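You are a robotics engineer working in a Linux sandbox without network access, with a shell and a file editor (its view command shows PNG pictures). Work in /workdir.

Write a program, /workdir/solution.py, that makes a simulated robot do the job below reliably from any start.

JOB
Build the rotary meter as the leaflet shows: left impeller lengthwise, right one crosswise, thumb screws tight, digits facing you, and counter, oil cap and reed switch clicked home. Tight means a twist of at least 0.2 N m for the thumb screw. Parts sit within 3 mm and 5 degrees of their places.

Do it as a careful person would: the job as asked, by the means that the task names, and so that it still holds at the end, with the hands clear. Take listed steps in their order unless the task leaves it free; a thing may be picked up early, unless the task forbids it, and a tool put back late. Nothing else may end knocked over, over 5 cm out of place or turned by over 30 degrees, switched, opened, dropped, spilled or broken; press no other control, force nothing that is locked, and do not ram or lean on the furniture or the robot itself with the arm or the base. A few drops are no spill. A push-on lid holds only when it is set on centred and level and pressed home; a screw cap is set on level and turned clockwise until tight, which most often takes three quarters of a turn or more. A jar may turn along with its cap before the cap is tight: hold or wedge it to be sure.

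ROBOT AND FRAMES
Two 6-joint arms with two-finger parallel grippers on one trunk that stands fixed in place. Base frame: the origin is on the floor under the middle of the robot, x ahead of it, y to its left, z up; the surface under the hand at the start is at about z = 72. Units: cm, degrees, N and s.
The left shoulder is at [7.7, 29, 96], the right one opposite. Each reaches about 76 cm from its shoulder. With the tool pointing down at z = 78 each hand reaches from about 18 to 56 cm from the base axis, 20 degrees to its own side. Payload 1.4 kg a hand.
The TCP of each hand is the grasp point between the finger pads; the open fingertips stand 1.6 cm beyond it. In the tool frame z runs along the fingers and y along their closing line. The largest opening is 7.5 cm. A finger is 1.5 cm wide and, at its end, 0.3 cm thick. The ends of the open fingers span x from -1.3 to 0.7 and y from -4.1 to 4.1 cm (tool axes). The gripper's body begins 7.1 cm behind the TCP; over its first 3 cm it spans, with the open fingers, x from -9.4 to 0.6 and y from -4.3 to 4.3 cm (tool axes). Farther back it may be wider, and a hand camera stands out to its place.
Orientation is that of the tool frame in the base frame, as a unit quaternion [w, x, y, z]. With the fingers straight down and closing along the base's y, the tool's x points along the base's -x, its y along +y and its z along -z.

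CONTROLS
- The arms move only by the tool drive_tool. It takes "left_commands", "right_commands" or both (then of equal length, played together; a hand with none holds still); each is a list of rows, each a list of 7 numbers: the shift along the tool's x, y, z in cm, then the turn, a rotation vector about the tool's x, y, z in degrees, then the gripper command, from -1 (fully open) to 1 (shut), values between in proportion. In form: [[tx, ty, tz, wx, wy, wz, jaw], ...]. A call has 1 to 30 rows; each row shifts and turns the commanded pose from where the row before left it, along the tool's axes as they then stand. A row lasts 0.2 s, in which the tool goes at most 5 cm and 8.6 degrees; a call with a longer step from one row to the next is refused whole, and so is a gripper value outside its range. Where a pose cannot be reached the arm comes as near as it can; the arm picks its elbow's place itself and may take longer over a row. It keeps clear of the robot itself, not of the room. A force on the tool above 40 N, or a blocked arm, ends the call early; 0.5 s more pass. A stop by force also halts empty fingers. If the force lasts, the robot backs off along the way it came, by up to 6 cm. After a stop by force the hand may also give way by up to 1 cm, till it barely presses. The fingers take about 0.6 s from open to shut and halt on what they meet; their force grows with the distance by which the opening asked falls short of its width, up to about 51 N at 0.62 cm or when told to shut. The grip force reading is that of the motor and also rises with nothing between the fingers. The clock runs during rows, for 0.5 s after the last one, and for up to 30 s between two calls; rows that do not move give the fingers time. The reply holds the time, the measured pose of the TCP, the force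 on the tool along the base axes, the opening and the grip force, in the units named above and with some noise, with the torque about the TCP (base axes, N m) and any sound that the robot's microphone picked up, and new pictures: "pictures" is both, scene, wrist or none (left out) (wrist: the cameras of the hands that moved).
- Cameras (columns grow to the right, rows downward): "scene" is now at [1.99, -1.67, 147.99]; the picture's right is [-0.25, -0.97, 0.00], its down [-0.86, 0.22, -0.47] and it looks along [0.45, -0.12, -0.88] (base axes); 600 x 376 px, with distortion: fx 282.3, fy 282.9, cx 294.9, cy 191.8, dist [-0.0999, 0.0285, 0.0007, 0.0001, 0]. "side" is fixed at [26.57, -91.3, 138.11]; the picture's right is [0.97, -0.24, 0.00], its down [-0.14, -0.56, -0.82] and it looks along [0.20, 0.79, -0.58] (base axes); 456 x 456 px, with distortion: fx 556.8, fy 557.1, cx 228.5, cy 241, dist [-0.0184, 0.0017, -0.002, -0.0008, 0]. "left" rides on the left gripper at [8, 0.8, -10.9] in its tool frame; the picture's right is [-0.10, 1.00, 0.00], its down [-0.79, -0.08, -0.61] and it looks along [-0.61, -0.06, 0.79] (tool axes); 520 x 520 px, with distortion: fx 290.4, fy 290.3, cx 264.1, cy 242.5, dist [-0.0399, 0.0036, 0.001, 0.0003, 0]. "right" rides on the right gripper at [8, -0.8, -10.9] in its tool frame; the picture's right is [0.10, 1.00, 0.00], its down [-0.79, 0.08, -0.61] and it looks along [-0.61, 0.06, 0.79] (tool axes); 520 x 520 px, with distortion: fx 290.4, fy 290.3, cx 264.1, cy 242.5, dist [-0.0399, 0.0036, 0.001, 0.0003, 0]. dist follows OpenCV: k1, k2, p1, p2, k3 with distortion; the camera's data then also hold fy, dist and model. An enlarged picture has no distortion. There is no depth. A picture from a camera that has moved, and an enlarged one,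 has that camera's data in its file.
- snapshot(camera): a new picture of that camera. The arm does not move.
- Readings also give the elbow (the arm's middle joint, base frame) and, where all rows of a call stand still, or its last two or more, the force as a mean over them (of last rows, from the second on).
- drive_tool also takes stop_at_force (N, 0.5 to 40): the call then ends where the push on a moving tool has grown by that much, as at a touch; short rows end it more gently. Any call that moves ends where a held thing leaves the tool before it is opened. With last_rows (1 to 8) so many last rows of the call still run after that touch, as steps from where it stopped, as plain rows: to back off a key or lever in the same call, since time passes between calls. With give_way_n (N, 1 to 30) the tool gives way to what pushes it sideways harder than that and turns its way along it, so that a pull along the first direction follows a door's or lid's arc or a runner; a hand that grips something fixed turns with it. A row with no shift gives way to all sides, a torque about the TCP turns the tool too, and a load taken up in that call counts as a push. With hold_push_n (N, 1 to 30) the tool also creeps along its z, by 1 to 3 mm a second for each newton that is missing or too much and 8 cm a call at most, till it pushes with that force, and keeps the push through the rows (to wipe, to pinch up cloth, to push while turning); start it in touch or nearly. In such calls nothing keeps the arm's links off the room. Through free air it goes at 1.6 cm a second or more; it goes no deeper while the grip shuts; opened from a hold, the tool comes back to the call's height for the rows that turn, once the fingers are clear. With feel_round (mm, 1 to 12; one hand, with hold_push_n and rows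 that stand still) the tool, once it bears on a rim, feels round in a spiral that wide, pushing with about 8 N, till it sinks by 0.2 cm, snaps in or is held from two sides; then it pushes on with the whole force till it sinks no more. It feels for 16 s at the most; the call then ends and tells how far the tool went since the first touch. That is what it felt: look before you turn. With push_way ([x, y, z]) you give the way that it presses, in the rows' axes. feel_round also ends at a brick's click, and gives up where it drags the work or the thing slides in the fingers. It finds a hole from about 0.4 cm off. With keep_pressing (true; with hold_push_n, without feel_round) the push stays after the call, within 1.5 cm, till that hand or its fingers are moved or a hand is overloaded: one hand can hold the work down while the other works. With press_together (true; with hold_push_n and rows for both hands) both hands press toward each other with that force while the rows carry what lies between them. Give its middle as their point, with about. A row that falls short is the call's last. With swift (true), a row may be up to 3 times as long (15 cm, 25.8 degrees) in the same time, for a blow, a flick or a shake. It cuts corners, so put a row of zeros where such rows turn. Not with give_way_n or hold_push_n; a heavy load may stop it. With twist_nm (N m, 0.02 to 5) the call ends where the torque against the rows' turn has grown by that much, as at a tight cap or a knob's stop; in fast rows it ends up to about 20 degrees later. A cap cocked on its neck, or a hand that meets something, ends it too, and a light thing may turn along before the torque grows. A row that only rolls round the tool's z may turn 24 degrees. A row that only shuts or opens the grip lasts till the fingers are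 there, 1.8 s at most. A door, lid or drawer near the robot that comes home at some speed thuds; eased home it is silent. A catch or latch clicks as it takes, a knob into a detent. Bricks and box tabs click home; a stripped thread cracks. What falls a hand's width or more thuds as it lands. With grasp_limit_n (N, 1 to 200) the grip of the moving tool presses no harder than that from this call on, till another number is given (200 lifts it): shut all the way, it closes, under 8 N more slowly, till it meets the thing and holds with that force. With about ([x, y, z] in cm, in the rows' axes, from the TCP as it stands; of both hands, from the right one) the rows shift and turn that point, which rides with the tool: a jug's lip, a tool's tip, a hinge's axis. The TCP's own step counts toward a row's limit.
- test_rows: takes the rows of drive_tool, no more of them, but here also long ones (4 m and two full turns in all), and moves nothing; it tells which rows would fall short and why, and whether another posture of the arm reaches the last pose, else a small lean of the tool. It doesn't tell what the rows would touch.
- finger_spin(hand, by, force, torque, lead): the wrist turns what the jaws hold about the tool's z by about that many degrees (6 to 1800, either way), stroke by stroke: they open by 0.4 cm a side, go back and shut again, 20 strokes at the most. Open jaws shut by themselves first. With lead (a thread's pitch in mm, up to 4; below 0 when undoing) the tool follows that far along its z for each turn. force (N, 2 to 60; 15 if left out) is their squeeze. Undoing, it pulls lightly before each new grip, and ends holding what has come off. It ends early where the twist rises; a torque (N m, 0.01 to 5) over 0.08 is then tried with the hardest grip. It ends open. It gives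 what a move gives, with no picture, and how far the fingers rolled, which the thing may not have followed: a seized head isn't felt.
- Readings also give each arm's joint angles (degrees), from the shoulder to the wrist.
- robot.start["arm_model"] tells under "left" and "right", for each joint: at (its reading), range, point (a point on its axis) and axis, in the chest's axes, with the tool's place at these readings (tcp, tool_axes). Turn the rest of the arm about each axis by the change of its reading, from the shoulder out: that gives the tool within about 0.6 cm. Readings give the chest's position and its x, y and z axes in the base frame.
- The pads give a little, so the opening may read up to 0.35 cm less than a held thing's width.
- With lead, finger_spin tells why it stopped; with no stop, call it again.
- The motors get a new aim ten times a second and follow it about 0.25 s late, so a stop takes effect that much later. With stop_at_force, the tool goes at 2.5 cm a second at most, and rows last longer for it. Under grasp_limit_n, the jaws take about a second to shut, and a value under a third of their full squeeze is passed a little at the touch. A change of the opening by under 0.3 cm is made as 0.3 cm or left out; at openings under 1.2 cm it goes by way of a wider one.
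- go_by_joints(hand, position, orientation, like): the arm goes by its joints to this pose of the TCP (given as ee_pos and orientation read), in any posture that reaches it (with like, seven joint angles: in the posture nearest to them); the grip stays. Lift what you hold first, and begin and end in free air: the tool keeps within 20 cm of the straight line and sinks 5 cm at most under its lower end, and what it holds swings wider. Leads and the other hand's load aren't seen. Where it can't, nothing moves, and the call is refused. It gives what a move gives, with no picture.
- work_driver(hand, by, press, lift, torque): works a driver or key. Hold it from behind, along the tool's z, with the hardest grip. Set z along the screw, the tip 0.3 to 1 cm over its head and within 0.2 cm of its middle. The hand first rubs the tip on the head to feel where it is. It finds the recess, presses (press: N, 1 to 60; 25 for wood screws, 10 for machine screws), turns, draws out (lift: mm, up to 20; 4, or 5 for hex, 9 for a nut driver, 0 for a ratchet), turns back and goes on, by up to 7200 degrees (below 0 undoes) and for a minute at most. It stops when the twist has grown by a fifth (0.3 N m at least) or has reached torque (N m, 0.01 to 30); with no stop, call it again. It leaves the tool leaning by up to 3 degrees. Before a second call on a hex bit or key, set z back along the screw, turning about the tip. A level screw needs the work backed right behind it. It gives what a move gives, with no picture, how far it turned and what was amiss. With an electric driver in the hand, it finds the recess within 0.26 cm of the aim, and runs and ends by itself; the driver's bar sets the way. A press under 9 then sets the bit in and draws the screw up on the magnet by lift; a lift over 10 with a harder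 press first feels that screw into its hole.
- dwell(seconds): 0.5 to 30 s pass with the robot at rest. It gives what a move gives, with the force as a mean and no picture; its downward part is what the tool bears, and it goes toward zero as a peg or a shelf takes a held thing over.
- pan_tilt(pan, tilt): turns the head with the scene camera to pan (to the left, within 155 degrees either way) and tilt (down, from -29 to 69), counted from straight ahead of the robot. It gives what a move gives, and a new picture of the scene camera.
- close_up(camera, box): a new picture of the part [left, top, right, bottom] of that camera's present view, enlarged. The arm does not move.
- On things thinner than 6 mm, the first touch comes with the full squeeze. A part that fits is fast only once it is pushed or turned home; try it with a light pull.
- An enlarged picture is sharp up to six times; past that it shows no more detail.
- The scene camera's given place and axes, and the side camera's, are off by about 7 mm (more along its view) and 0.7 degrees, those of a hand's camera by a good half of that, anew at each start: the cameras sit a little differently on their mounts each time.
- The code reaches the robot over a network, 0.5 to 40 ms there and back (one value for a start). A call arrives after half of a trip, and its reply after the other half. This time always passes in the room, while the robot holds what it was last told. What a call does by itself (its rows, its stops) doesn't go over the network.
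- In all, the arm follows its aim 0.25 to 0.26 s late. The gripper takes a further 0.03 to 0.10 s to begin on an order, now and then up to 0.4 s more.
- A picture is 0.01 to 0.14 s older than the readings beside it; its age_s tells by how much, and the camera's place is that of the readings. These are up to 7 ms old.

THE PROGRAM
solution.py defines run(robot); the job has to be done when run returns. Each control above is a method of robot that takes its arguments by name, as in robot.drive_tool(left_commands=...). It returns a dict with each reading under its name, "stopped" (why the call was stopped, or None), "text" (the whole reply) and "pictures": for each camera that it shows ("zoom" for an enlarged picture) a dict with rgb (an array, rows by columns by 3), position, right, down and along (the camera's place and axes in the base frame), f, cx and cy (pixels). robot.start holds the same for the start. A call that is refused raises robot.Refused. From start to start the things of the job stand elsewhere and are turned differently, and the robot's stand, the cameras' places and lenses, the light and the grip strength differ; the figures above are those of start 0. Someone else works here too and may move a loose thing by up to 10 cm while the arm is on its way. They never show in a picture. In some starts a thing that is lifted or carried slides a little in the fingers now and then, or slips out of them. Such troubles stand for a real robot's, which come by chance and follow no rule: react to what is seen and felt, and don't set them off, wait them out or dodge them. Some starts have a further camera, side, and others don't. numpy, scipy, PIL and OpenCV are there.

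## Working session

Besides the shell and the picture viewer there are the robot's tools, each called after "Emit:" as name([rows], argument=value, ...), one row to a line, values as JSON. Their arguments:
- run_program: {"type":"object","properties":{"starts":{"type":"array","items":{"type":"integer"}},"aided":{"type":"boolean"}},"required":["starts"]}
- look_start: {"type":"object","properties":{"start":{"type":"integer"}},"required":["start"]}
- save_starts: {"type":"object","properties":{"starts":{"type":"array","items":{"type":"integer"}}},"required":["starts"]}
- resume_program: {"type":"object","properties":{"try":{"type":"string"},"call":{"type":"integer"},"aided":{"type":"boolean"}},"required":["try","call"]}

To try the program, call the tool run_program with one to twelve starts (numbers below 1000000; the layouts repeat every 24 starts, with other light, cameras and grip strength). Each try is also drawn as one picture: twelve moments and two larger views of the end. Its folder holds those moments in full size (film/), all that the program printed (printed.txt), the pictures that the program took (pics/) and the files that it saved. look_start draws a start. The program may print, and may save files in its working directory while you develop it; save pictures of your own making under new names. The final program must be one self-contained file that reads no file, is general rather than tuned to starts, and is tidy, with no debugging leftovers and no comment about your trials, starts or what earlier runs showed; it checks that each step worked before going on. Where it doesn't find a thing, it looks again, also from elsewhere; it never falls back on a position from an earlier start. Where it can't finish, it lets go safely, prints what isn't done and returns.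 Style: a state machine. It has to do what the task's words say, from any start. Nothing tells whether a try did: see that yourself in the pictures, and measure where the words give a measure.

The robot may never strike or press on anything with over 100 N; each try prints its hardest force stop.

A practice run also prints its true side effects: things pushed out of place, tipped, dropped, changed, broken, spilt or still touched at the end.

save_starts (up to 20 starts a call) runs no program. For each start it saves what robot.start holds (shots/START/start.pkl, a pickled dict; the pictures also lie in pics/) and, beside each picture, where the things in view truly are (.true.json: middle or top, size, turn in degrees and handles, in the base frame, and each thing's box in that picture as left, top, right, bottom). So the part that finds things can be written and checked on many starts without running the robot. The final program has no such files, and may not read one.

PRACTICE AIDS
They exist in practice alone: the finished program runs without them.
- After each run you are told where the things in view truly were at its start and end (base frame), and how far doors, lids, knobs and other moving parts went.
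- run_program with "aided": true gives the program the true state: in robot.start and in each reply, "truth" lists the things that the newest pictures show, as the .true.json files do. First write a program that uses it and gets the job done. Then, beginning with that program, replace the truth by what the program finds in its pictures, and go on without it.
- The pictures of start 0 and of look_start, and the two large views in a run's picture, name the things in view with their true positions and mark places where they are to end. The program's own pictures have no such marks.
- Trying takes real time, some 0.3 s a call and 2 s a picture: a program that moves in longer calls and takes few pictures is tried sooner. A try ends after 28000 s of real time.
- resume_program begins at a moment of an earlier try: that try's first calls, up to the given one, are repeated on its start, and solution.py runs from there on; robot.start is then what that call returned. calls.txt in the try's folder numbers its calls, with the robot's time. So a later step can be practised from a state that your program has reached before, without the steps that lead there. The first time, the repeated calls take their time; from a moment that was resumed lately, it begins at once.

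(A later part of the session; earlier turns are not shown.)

Emit:
run_program(starts=[5,7,21,0], aided=true)

```text
start 5: the program ran to its end; ended at 573 s after 393 calls; force stops 0; side effects: none; picture: runs/017_start5/film.png
truly, at the start (base frame, cm): impeller middle [55.5, 20.0, 77.6], turned -65.0 degrees; dowel pin middle [41.5, 21.0, 74.2], turned -90.0 degrees; ball bearing middle [28.5, 6.1, 72.6], turned 143.0 degrees; timing gear middle [26.8, -1.6, 72.7], turned 135.0 degrees; impeller middle [49.8, 5.2, 76.7], turned -62.0 degrees; dowel pin middle [41.5, 15.5, 74.2], turned -90.0 degrees; ball bearing middle [38.9, 2.1, 72.6], turned -33.0 degrees; timing gear middle [33.7, 0.4, 72.7], turned 57.0 degrees; head plate middle [65.6, -33.1, 72.7], turned -178.0 degrees; magnet coupling middle [48.7, -17.8, 72.6], turned 103.0 degrees; gear cover middle [40.9, -27.6, 74.4], turned -129.0 degrees; thumb screw middle [48.1, 19.8, 76.6], turned -90.0 degrees; thumb screw middle [48.1, 10.8, 76.6], turned -90.0 degrees; oil cap middle [35.0, -15.2, 72.9], turned -88.0 degrees; counter middle [28.6, -21.5, 73.8], turned -77.0 degrees; reed switch middle [44.3, 4.1, 74.0], turned 83.0 degrees
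truly, at the end (base frame, cm): impeller middle [46.5, -7.1, 77.7], turned 0.0 degrees; dowel pin middle [48.3, -10.1, 78.5], turned -142.0 degrees; ball bearing middle [46.5, -3.8, 79.2], turned 113.0 degrees; timing gear middle [26.8, -1.6, 72.7], turned 135.0 degrees; impeller middle [46.5, -3.9, 77.7], turned -90.0 degrees; dowel pin middle [48.3, -0.9, 78.5], turned -149.0 degrees; ball bearing middle [46.5, -7.1, 79.2], turned -154.0 degrees; timing gear middle [33.7, 0.4, 72.7], turned 57.0 degrees; head plate middle [46.5, -5.4, 78.6], turned -90.0 degrees; magnet coupling middle [48.7, -17.8, 72.6], turned 103.0 degrees; gear cover middle [40.9, -27.6, 74.4], turned -129.0 degrees; thumb screw middle [48.1, 19.8, 76.6], turned -90.0 degrees; thumb screw middle [48.1, 10.8, 76.6], turned -90.0 degrees; oil cap middle [35.0, -15.2, 72.9], turned -88.0 degrees; counter middle [28.6, -21.5, 73.8], turned -77.0 degrees; reed switch middle [44.3, 4.1, 74.0], turned 83.0 degrees

start 7: the program ran to its end; ended at 651 s after 383 calls; force stops 0; side effects: none; picture: runs/017_start7/film.png
truly, at the start (base frame, cm): impeller middle [55.5, 15.0, 77.6], turned -65.0 degrees; dowel pin middle [41.5, 16.0, 74.2], turned -90.0 degrees; ball bearing middle [35.3, -12.9, 72.6], turned 168.0 degrees; timing gear middle [36.1, -26.2, 72.7], turned 78.0 degrees; impeller middle [54.2, 0.4, 76.7], turned 45.0 degrees; dowel pin middle [41.5, 10.5, 74.2], turned -90.0 degrees; ball bearing middle [27.5, -16.0, 72.6], turned -105.0 degrees; timing gear middle [32.7, 10.7, 72.7], turned 142.0 degrees; head plate middle [53.4, -23.7, 72.8], turned 88.0 degrees; magnet coupling middle [40.3, -11.6, 72.7], turned 2.0 degrees; gear cover middle [44.9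, -36.2, 74.4], turned -87.0 degrees; thumb screw middle [48.1, 14.8, 76.6], turned -90.0 degrees; thumb screw middle [48.1, 5.8, 76.6], turned -90.0 degrees; oil cap middle [30.2, -21.4, 72.9], turned 69.0 degrees; counter middle [33.5, -35.9, 73.8], turned -138.0 degrees; reed switch middle [32.6, -5.5, 74.0], turned 91.0 degrees
truly, at the end (base frame, cm): impeller middle [46.5, -8.9, 77.7], turned -90.0 degrees; dowel pin middle [48.3, -15.1, 78.5], turned -18.0 degrees; ball bearing middle [35.3, -12.9, 72.6], turned 168.0 degrees; timing gear middle [36.1, -26.2, 72.7], turned 78.0 degrees; impeller middle [46.5, -12.1, 77.7], turned 0.0 degrees; dowel pin middle [48.3, -5.9, 78.5], turned -71.0 degrees; ball bearing middle [27.5, -16.0, 72.6], turned -105.0 degrees; timing gear middle [32.7, 10.7, 72.7], turned 142.0 degrees; head plate middle [58.7, -26.5, 72.7], turned 79.0 degrees; magnet coupling middle [40.3, -11.6, 72.7], turned 2.0 degrees; gear cover middle [44.9, -36.2, 74.4], turned -87.0 degrees; thumb screw middle [48.1, 14.8, 76.6], turned -90.0 degrees; thumb screw middle [48.1, 5.8, 76.6], turned -90.0 degrees; oil cap middle [30.2, -21.4, 72.9], turned 69.0 degrees; counter middle [33.5, -35.9, 73.8], turned -138.0 degrees; reed switch middle [32.6, -5.5, 74.0], turned 91.0 degrees

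start 21: the program ran to its end; ended at 1142 s after 873 calls; force stops 0; side effects: rm screw1 is still touched; picture: runs/017_start21/film.png
truly, at the start (base frame, cm): impeller middle [55.5, 15.0, 77.6], turned -65.0 degrees; dowel pin middle [41.5, 16.0, 74.2], turned -90.0 degrees; ball bearing middle [34.8, 17.7, 72.6], turned 132.0 degrees; timing gear middle [37.1, -9.9, 72.7], turned -95.0 degrees; impeller middle [57.7, -9.8, 76.7], turned -169.0 degrees; dowel pin middle [41.5, 10.5, 74.2], turned -90.0 degrees; ball bearing middle [32.2, -20.5, 72.6], turned 175.0 degrees; timing gear middle [57.6, -3.8, 72.7], turned 45.0 degrees; head plate middle [56.6, -30.5, 72.7], turned -106.0 degrees; magnet coupling middle [28.3, -0.4, 72.6], turned 96.0 degrees; gear cover middle [35.6, -39.1, 74.4], turned -105.0 degrees; thumb screw middle [48.1, 14.8, 76.6], turned -90.0 degrees; thumb screw middle [48.1, 5.8, 76.6], turned -90.0 degrees; oil cap middle [36.2, -18.3, 72.9], turned -31.0 degrees; counter middle [38.5, -26.4, 73.8], turned 162.0 degrees; reed switch middle [47.1, 0.9, 74.0], turned -164.0 degrees
truly, at the end (base frame, cm): impeller middle [46.5, -12.2, 77.7], turned 1.0 degrees; dowel pin middle [48.3, -15.1, 78.5], turned -100.0 degrees; ball bearing middle [46.5, -12.1, 79.2], turned 54.0 degrees; timing gear middle [46.5, -9.0, 80.4], turned -132.0 degrees; impeller middle [46.5, -9.0, 77.7], turned -92.0 degrees; dowel pin middle [48.3, -5.9, 78.5], turned -101.0 degrees; ball bearing middle [46.5, -9.0, 79.2], turned 90.0 degrees; timing gear middle [46.6, -12.2, 80.4], turned 55.0 degrees; head plate middle [46.6, -10.5, 78.6], turned -90.0 degrees; magnet coupling middle [46.5, -9.0, 81.7], turned 32.0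 degrees; gear cover middle [46.6, -10.5, 81.7], turned -90.0 degrees; thumb screw middle [48.1, 14.8, 76.6], turned -90.0 degrees; thumb screw middle [46.3, -4.9, 88.3], turned -48.0 degrees; oil cap middle [36.2, -18.3, 72.9], turned -31.0 degrees; counter middle [38.5, -26.4, 73.8], turned 162.0 degrees; reed switch middle [47.1, 0.9, 74.0], turned -164.0 degrees

start 0: the program ran to its end; ended at 1063 s after 820 calls; force stops 0; side effects: rm screw0 is still touched; picture: runs/017_start0/film.png
truly, at the start (base frame, cm): impeller middle [55.5, 15.0, 77.6], turned -65.0 degrees; dowel pin middle [41.5, 16.0, 74.2], turned -90.0 degrees; ball bearing middle [64.5, 17.8, 72.6], turned -167.0 degrees; timing gear middle [28.4, -3.6, 72.7], turned 30.0 degrees; impeller middle [55.5, 6.0, 77.6], turned -125.0 degrees; dowel pin middle [41.5, 10.5, 74.2], turned -90.0 degrees; ball bearing middle [28.6, 16.5, 72.6], turned 9.0 degrees; timing gear middle [34.8, 16.7, 72.7], turned -134.0 degrees; head plate middle [52.8, -30.2, 72.7], turned -105.0 degrees; magnet coupling middle [56.5, 0.0, 72.6], turned -107.0 degrees; gear cover middle [38.9, -30.9, 74.4], turned 86.0 degrees; thumb screw middle [48.1, 14.8, 76.6], turned -90.0 degrees; thumb screw middle [48.4, 1.4, 73.5], turned 74.0 degrees; oil cap middle [29.6, -14.9, 72.9], turned 25.0 degrees; counter middle [30.8, -41.9, 73.8], turned -8.0 degrees; reed switch middle [40.5, 1.7, 74.0], turned -144.0 degrees
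truly, at the end (base frame, cm): impeller middle [46.5, -8.9, 77.7], turned -90.0 degrees; dowel pin middle [48.3, -15.1, 78.5], turned -101.0 degrees; ball bearing middle [46.5, -12.1, 79.2], turned -178.0 degrees; timing gear middle [46.5, -8.9, 80.4], turned 171.0 degrees; impeller middle [46.5, -12.1, 77.7], turned 180.0 degrees; dowel pin middle [48.3, -5.9, 78.5], turned -149.0 degrees; ball bearing middle [46.5, -8.9, 79.2], turned 158.0 degrees; timing gear middle [46.5, -12.2, 80.4], turned -125.0 degrees; head plate middle [46.6, -10.5, 78.6], turned -90.0 degrees; magnet coupling middle [46.5, -8.9, 81.7], turned -100.0 degrees; gear cover middle [46.6, -10.5, 81.7], turned -90.0 degrees; thumb screw middle [46.3, -5.4, 88.0], turned -75.0 degrees; thumb screw middle [48.4, 1.4, 73.5], turned 74.0 degrees; oil cap middle [29.6, -14.9, 72.9], turned 25.0 degrees; counter middle [30.8, -41.9, 73.8], turned -8.0 degrees; reed switch middle [40.5, 1.7, 74.0], turned -144.0 degrees
```

```bash
cd /workdir; grep -h -E "SETBACK|TEXT|END|Trace|cpu" runs/017_*/out.txt | cut -c1-200; grep -n -A62 "PLAN head plate" runs/017_start7/out.txt | head -75 | cut -c1-190
```

```text
	cpu 21
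SETBACK #488 t696 the thumb screw does not go in
SETBACK #550 t765 the thumb screw does not go in
SETBACK #617 t839 the thumb screw does not go in
SETBACK #677 t907 the thumb screw does not go in
SETBACK #749 t984 the thumb screw does not go in
SETBACK #820 t1063 the thumb screw does not go in
END #820 t1063 cpu 115
	cpu 20
	TEXT #303 t452 ['stopped in row 9 (right hand): the held thing left the tool; the commanded pose is now the measured one']
SETBACK #303 t452 the right arm was stopped: stopped in row 9 (right hand): the held thing left the tool; the commanded pose is now the measured one
	cpu 14
SETBACK #523 t751 the thumb screw does not go in
SETBACK #577 t813 the thumb screw does not go in
SETBACK #652 t895 the thumb screw does not go in
SETBACK #710 t959 the thumb screw does not go in
SETBACK #791 t1048 the thumb screw does not go in
SETBACK #873 t1142 the thumb screw does not go in
END #873 t1142 cpu 121
	cpu 21
SETBACK #263 t384 the right ball bearing does not sit right
SETBACK #291 t420 the right ball bearing does not sit right
SETBACK #342 t477 the fingers do not get down to the timing gear
SETBACK #360 t502 the fingers do not get down to the timing gear
SETBACK #369 t518 the timing gear is no longer where it was
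SETBACK #377 t532 the timing gear is no longer where it was
SETBACK #386 t554 the fingers do not get down to the timing gear
SETBACK #393 t573 the fingers do not get down to the timing gear
END #393 t573 cpu 82
	cpu 20
	TEXT #100 t167 ['stopped in row 10 (right hand): the held thing left the tool; the commanded pose is now the measured one']
SETBACK #100 t167 the right arm was stopped: stopped in row 10 (right hand): the held thing left the tool; the commanded pose is now the measured one
	cpu 25
SETBACK #123 t222 the impeller is no longer where it was
SETBACK #130 t240 the impeller is no longer where it was
SETBACK #210 t369 the right impeller does not sit right
SETBACK #338 t529 the head plate is not where it was seen
SETBACK #350 t568 the head plate is not to be seen
	cpu 27
	cpu 19
SETBACK #363 t608 the head plate is not where it was seen
	cpu 13
SETBACK #377 t644 the fingers do not get down to the head plate
SETBACK #381 t649 the head plate is no longer where it was
SETBACK #383 t651 the head plate is not where it was seen
END #383 t651 cpu 150
321:PLAN head plate -> head plate right c1.6 w5.90 pinch [0. 0. 1.15] rel5 [30. 50. 73. 54. 4. -60.] [29. 51. 72. 54. 4. -61.]
322-APPROACH #336 t525
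323-	#338 r plate m0.37 n322 s4.5 [0.61 -0.52 -0.51 -0.59 -0.01 0.13] REJ
324-SETBACK #338 t529 the head plate is not where it was seen
325-SEARCH #338 t529
326-	#341 r body m0.72 n671 s1.8 [-0.06 0.09 0.11 -0.08 0.11 0.2 ] 
327-	#346 r body m0.76 n482 s1.3 [-0.08 -0.11 -0.04 -0.18 0.29 0.01] 
328-	#350 l body m0.62 n186 s4.2 [-0.39 0.64 -0.17 0.2 0.9 -0.09] 
329-SETBACK #350 t568 the head plate is not to be seen
330-	cpu 27
331-SURVEY #350 t568
332-	#360 s body m0.77 n730 s0.8 [0.01 0. -0.01 -0.08 -0.14 -0.01] 
333-FOUND gear cover 10.2 TRUE [25.7 -1.6 2.4] foot 0.0 yaw 3 tilt 0 belief [25.82 -1.58 2.36] yaw 2 tilt 1
334-FOUND counter 10.3 TRUE [25.4 -13. 1.8] foot 0.0 yaw -48 tilt 0 belief [25.44 -13.01 1.81] yaw -48 tilt 0
335-FOUND timing gear 6.2 TRUE [15.7 -10.4 0.7] foot 0.0 yaw 168 tilt 0 belief [15.73 -10.37 0.7 ] yaw 0 tilt 0
336-FOUND timing gear 6.1 TRUE [-21.2 -13.8 0.7] foot 0.0 yaw -128 tilt 0 belief [-21.28 -13.78 0.7 ] yaw 8 tilt 0
337-FOUND ball bearing 8.6 TRUE [2.4 -11.2 0.6] foot 0.0 yaw -102 tilt 0 belief [2.4 -11.25 0.57] yaw 0 tilt 0
338-FOUND ball bearing 8.5 TRUE [5.5 -19. 0.6] foot 0.0 yaw -15 tilt 0 belief [5.52 -18.99 0.57] yaw -0 tilt 1
339-FOUND oil cap 5.9 TRUE [10.9 -16.3 0.9] foot 0.0 yaw 159 tilt 0 belief [11. -16.29 0.85] yaw -1 tilt 1
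340-FOUND reed switch 6.1 TRUE [-5. -13.9 2. ] foot 0.0 yaw -179 tilt 0 belief [-5. -13.87 1.95] yaw 0 tilt 0
341-FOUND thumb screw 5.6 TRUE [-25.3 1.6 4.6] foot 0.3 yaw 0 tilt 3 belief [-25.37 1.72 4.52] yaw -2 tilt 4
342-FOUND thumb screw 5.8 TRUE [-16.3 1.6 4.6] foot 0.3 yaw 0 tilt 3 belief [-16.34 1.76 4.52] yaw -2 tilt 4
343-FOUND head plate 3.7 TRUE [13.2 6.9 0.8] foot 0.0 yaw 178 tilt 0 belief [-0.18 -0.79 6.53] yaw -0 tilt 0
344-FOUND magnet coupling 3.5 TRUE [1.1 -6.2 0.7] foot 0.0 yaw 92 tilt 4 belief [1.1 -6.13 0.6 ] yaw -1 tilt 1
345-MISSING [] leaflet True
346-	cpu 19
347-CALIBRATE #360 t580
348-CHOOSE #360 t580
349:PLAN head plate -> head plate right c1.6 w5.90 pinch [0. 0. 1.15] rel5 [30. 50. 74. 54. 4. -60.] [29. 51. 72. 54. 4. -61.]
350-APPROACH #360 t580
351-	#363 r plate m0.36 n321 s2.7 [0.59 -0.63 -0.21 -0.4 -0.07 -0.09] REJ
352-SETBACK #363 t608 the head plate is not where it was seen
353-SEARCH #363 t608
354-	#366 r body m0.72 n669 s2.0 [-0.03 0.09 0.06 -0.1 0.17 0.33] 
355-	#369 r body m0.76 n474 s1.4 [-0.04 -0.1 -0.05 -0.15 0.27 -0.05] 
356-FOUND head plate 8.8 TRUE [13.2 6.9 0.8] foot 0.0 yaw 178 tilt 0 belief [13.17 6.96 0.73] yaw 178 tilt 1
357-	cpu 13
358-CHOOSE #369 t625
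359:PLAN head plate -> head plate right c1.5 w5.90 pinch [0. 0. 1.] rel-0 [3. 60. 71. 49. 1. 95.] [31. 54. 68. 58. 0. -59.]
360-APPROACH #369 t625
361-	#372 r plate m0.85 n361 s0.9 [-0.1 0.01 0.02 0.36 0.31 0.23] 
362-GRASP #372 t636
363-	#374 r plate m0.87 n345 s0.7 [0.01 0.01 0.03 0.14 0.14 -0.03] 
364-	trim 0 x0 [-0.05 0. ] [-0.05 0. 0.02 0.51 0.66 0.08] h1.55
365-SETBACK #377 t644 the fingers do not get down to the head plate
366-RECOVER #377 t644
367-CALIBRATE #377 t644
368-CHOOSE #377 t644
369:PLAN head plate -> head plate right c1.5 w5.90 pinch [0. 0. 1.] rel-0 [3. 60. 70. 49. 1. 94.] [31. 54. 68. 58. 0. -59.]
370-APPROACH #377 t644
371-	#379 r plate m0.85 n361 s1.4 [0. -0.1 0.03 -0. -0. -0.19] 
372-GRASP #379 t646
373-	#381 r plate m0.09 n352 s2.2 [0.17 -0.12 0.05 -0.05 -0.26 -0.11] REJ
374-SETBACK #381 t649 the head plate is no longer where it was
375-RECOVER #381 t649
376-CALIBRATE #381 t649
377-CHOOSE #381 t649
378:PLAN head plate -> head plate right c1.5 w5.90 pinch [0. 0. 1.] rel-0 [3. 60. 70. 49. 1. 94.] [31. 54. 68. 58. 0. -59.]
379-APPROACH #381 t649
380-	#383 r plate m0.06 n361 s2.5 [0.1 -0.24 -0.02 -0.14 -0.15 -0.1 ] REJ
381-SETBACK #383 t651 the head plate is not where it was seen
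382-GIVE_UP #383 t651
383-PRINT Not done: head plate, left ball bearing, right ball bearing, left timing gear, right timing gear, magnet coupling, gear cover, left thumb screw, right thumb screw, counter, oil cap
384-END #383 t651 cpu 150
```

```bash
cd /workdir && sed -n '30,150p' runs/017_start7/out.txt | grep -v "^FOUND [^i]" | cut -c1-170
```

```text
	#29 r fingers m0.80 n224 s0.7 [0. 0.01 -0.01 -0.03 -0.03 -0.14] 
	#30 r body m0.82 n683 s1.3 [-0.07 0.05 0.08 -0.23 -0.15 0.07] 
CHOOSE #30 t60
PLAN impeller -> left impeller left c0.5 w0.78 pinch [0. 0. 7.] rel25 [-16. 47. 79. 28. 1. -2.] [-44. 59. 57. 39. 2. -4.]
APPROACH #30 t60
	#33 l impeller m0.72 n315 s2.3 [-0.07 0.32 -0.42 1.48 0.6 0.61] 
GRASP #33 t71
	#35 l impeller m0.75 n316 s2.6 [-0.11 -0.18 -0.08 -0.12 0.33 -0.06] 
	trim 2.894907351058703 x1 [0.13 -0.2 ] [0.09 -0.14 -0.03 0.53 2.15 0.25] h3.64
	#37 l impeller m0.75 n315 s1.7 [0.05 0.07 -0.02 0.12 0.02 -0.02] 
	trim 2.894907351058703 x0 [0.12 -0.08] [0.12 -0.08 -0.04 0.62 2.14 0.24] h3.65
	#39 l impeller m0.77 n317 s1.6 [-0.05 -0.07 -0.09 0.11 0.21 0.04] 
	trim 0 x3 [-0.11 -0.02] [0.07 0.06 -0.02 0.41 0.96 0.15] h0.71
	#43 l impeller m0.77 n317 s2.3 [-0.05 -0.15 -0.07 0.05 0.15 0.01] 
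	trim 0 x0 [0.02 -0.08] [0.02 -0.08 -0.02 0.34 1.03 0.11] h0.76
LIFT #47 t88
	#49 l impeller m0.72 n258 s0.4 [0. -0.05 0.01 -0.26 0.22 0.05] 
	in hand [0.05 -0.01 0.18 0.03 1.45 -0.17] w 0.7 TRUE [-25.6 8.8 8. ] foot 3.2 yaw 25 tilt 1 belief [-25.57 8.94 7.8 ] yaw 26 tilt 1
CARRY #49 t90
	#51 l impeller m0.75 n257 s0.8 [0.01 0.01 0.02 -0.07 -0.27 -0.37] 
	#52 l body m0.74 n524 s2.6 [-0.01 -0.2 0.32 0.02 -0.18 0.1 ] 
INSERT #52 t95
	#54 l impeller m0.71 n256 s0.6 [-0.01 0.02 0.01 0.06 -0.05 -0.02] 
	#55 l body m0.75 n525 s1.3 [0.03 -0.02 0.12 0.04 -0.07 0.11] 
	trim 4.2 x4 [0.15 -0.06] [0.04 -0.03 -0.02 1.18 0.68 0.06] h5.01
	#60 l impeller m0.71 n256 s0.3 [-0. 0. 0. -0.02 -0.04 -0.04] 
	#61 l body m0.75 n523 s0.8 [-0.01 -0. 0.05 0.01 0.04 0.13] 
	trim 4.2 x0 [0.03 -0.04] [0.03 -0.04 -0.02 1.2 0.72 0.15] h4.98
	press 3 2 #63 t110 [-0.54 0.44 -1.14] F [-3.6, 2.6, 0.3]
	#65 l impeller m0.68 n180 s0.7 [-0.03 0.03 0.02 -0.04 0. -0.08] 
	#66 l body m0.76 n567 s1.8 [-0.04 -0.15 0.13 -0.2 0.07 0.13] 
	trim 0.8 x1 [-0.16 -0.05] [0.01 0.01 0. 0.4 0.29 -0. ] h1.81
	#68 l impeller m0.66 n179 s0.7 [-0.03 0.02 0.02 -0.03 0. -0.1 ] 
	#69 l body m0.76 n580 s0.9 [-0.01 0.01 0.03 0.15 -0.03 -0.01] 
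	trim 0.8 x0 [0. 0.01] [0. 0.01 0. 0.46 0.27 0.03] h1.79
	press 3.0 2 #72 t123 [0.09 -0.05 -0.13] F [-1.7, 0.7, 3.5]
	= left impeller [0.13 -0.18 0.13 -0.75 -0.31 0.09] TRUE [-1.6 0. 5.7] foot 0.9 yaw -1 tilt 1 belief [-1.48 0.1 5.71] yaw 0 tilt 1
PRESS #72 t123
	press 3.0 0.0 #73 t125 [0.01 -0.03 0.01] F [3.8, -4.1, 5.4]
	= left impeller [0.05 -0.13 0.08 -0.58 -0.28 0.07] TRUE [-1.6 0. 5.7] foot 0.9 yaw -1 tilt 1 belief [-1.51 0.03 5.66] yaw 0 tilt 1
RELEASE #74 t126
CHECK #76 t130
	#77 l body m0.75 n570 s1.3 [0.05 -0.11 0.13 -0.05 -0.16 0.1 ] 
	#78 l impeller m0.78 n110 s0.9 [0.04 -0.04 0.05 -0.23 -0.12 -0.77] 
	= left impeller [0.02 -0.02 0.08 -0.22 -0.11 -0.76] TRUE [-1.6 0. 5.7] foot 0.9 yaw -1 tilt 0 belief [-1.6 0.01 5.66] yaw -1 tilt 0
CHOOSE #78 t130
PLAN impeller -> right impeller right c0.6 w0.78 pinch [0. 0. 7.] rel25 [33. 64. 50. 42. -3. 7.] [27. 37. 97. 28. -18. 44.]
APPROACH #78 t130
	#82 r impeller m0.73 n363 s0.6 [0.18 -0.07 -0. -0.08 -0.22 -0.43] 
GRASP #82 t144
	#84 r impeller m0.70 n362 s0.8 [0. 0.07 0.01 0.05 -0.06 0.03] 
	trim 2.873458092082797 x0 [-0.12 -0.07] [-0.12 -0.07 0.04 0.26 2.26 0.25] h4.22
	#86 r impeller m0.74 n353 s0.9 [-0.03 -0.08 -0.05 -0.05 0.07 0.03] 
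	trim 0 x2 [0.17 0. ] [0.07 -0.04 -0.01 0.91 0.81 -0.16] h0.11
	#89 r impeller m0.75 n358 s1.4 [0.08 -0.06 0.06 0.07 -0.13 -0.02] 
	trim 0 x3 [0.13 -0.1 ] [-0.03 -0.1 0.03 1.29 1.31 -0.02] h0.14
	#93 r impeller m0.76 n359 s2.1 [-0.11 0.11 -0. 0.02 -0.01 0.2 ] 
	trim 0 x0 [-0.11 0.01] [-0.11 0.01 0.03 1.34 1.34 0.13] h0.15
LIFT #97 t162
	#99 r impeller m0.78 n309 s1.0 [0.09 -0.17 0.01 -1.43 -0.7 -0.09] 
	in hand [0.18 0. 0.03 0.01 0.8 0.03] w 0.7 TRUE [-10.5 7.3 6.4] foot 1.6 yaw 135 tilt 2 belief [-10.58 7.29 6.36] yaw 135 tilt 1
CARRY #99 t164
	TEXT #100 t167 ['stopped in row 10 (right hand): the held thing left the tool; the commanded pose is now the measured one']
SETBACK #100 t167 the right arm was stopped: stopped in row 10 (right hand): the held thing left the tool; the commanded pose is now the measured one
RECOVER #100 t167
SURVEY #101 t168
	#111 s body m0.77 n763 s1.3 [0.02 -0. -0.03 -0.17 -0.22 -0.04] 
FOUND impeller 7.7 TRUE [-8.6 11.6 1.1] foot 0.0 yaw 30 tilt 90 belief [-8.56 11.6 0.89] yaw -149 tilt 90
MISSING [] leaflet True
	cpu 25
CALIBRATE #111 t173
CHOOSE #111 t173
PLAN impeller -> mat left c12.1 w0.78 pinch [0. 0. 7.] rel100 [-24. 76. 45. 30. -7. -59.] [-19. 42. 113. 37. -29. 41.]
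APPROACH #111 t173
	#114 l impeller m0.75 n287 s1.0 [-0.11 0.02 -0.01 -2.69 -1.23 -0.88] 
GRASP #114 t211
	square x1 [0.01 0.56 -0.07]
	#117 l impeller m0.69 n292 s2.3 [-0.09 -0.22 0.04 0.11 0.18 0.07] 
	trim 1.6220834371296007 x3 [-0.11 -0.19] [-0.02 0.01 0.01 0.57 0.75 0.05] h2.97
	#121 l impeller m0.67 n292 s1.0 [-0.05 -0.07 0.04 0.01 0.06 0.02] 
	trim 1.6220834371296007 x0 [-0.06 -0.06] [-0.06 -0.06 0.01 0.58 0.82 0.05] h2.95
	#123 l impeller m0.30 n265 s1.1 [-0.05 -0.02 0.01 0.07 -0.04 -0.21] REJ
SETBACK #123 t222 the impeller is no longer where it was
RECOVER #123 t222
CALIBRATE #123 t222
CHOOSE #123 t222
PLAN impeller -> mat left c11.6 w0.78 pinch [0. 0. 7.] rel105 [-26. 82. 29. 43. 2. -59.] [-21. 33. 126. 21. -25. 36.]
APPROACH #123 t222
	#125 l impeller m0.75 n293 s0.8 [-0.06 0.13 0.08 0.26 -0.02 -3.15] WIDE(0.30) 
GRASP #125 t232
	square x1 [0.23 0.67 -0.03]
	#128 l impeller m0.67 n287 s2.0 [-0.19 0.03 -0.25 0.22 0.24 0.05] 
	trim 1.6428362319986831 x0 [0.1 -0.09] [0.1 -0.09 -0.05 0.35 0.76 -0.01] h1.15
	#130 l impeller m0.40 n285 s3.9 [0.14 -0.13 0.28 -0.23 0.03 0.63] REJ
SETBACK #130 t240 the impeller is no longer where it was
RECOVER #130 t240
CALIBRATE #130 t240
CHOOSE #130 t240
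PLAN impeller -> mat left c12.2 w0.78 pinch [0. 0. 8.2] rel110 [-27. 81. 32. 39. 5. -56.] [-20. 32. 128. 15. -27. 35.]
APPROACH #130 t240
	#132 l impeller m0.81 n195 s1.7 [0.22 -0.28 0.11 1.39 0.08 2.85] WIDE(0.65) 
GRASP #132 t248
	square x1 [0.69 0.11 0.05]
	#135 l impeller m0.66 n286 s0.9 [-0.06 0. 0.02 -0.15 0.09 -0.19] 
	trim 1.683088997913839 x1 [0.21 -0.18] [0.08 -0.03 -0.03 0.74 0.35 0.24] h0.92
	#137 l impeller m0.64 n286 s1.3 [0.06 0. 0.05 -0.19 -0.14 -0.15] 
	trim 1.683088997913839 x0 [0.12 -0.03] [0.12 -0.03 -0.04 0.62 0.26 0.16] h0.86
```

```bash
cd /workdir && wc -l src/*.py && ls exp runs
```

```text
    93 src/a_geom.py
    72 src/b_kin.py
   133 src/c_shape.py
   280 src/d_parts.py
   372 src/e_picture.py
   154 src/f_belief.py
   251 src/g_arm.py
   243 src/h_plan.py
   201 src/i_scene.py
   177 src/j_transfer.py
   143 src/k_job.py
  2119 total
exp:
cell0.py
e1.py
e2.py
e3.py
e4.py
e5.py
e6.py
e7.py
e8.py
hooks.py
simple.py
t1.py

runs:
003_start0
004_start0
005_start0
006_start0
006_start1
007_start0
008_start0
008_start12
008_start5
009_start0
009_start1
009_start10
009_start11
009_start2
009_start3
009_start4
009_start5
009_start6
009_start7
009_start8
009_start9
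010_start0
011_start0
012_start0
012_start1
013_start0
013_start21
014_start0
015_start12
016_start13
016_start14
016_start15
016_start16
016_start17
016_start18
016_start19
016_start20
016_start21
016_start22
016_start23
017_start0
017_start21
017_start5
017_start7
```

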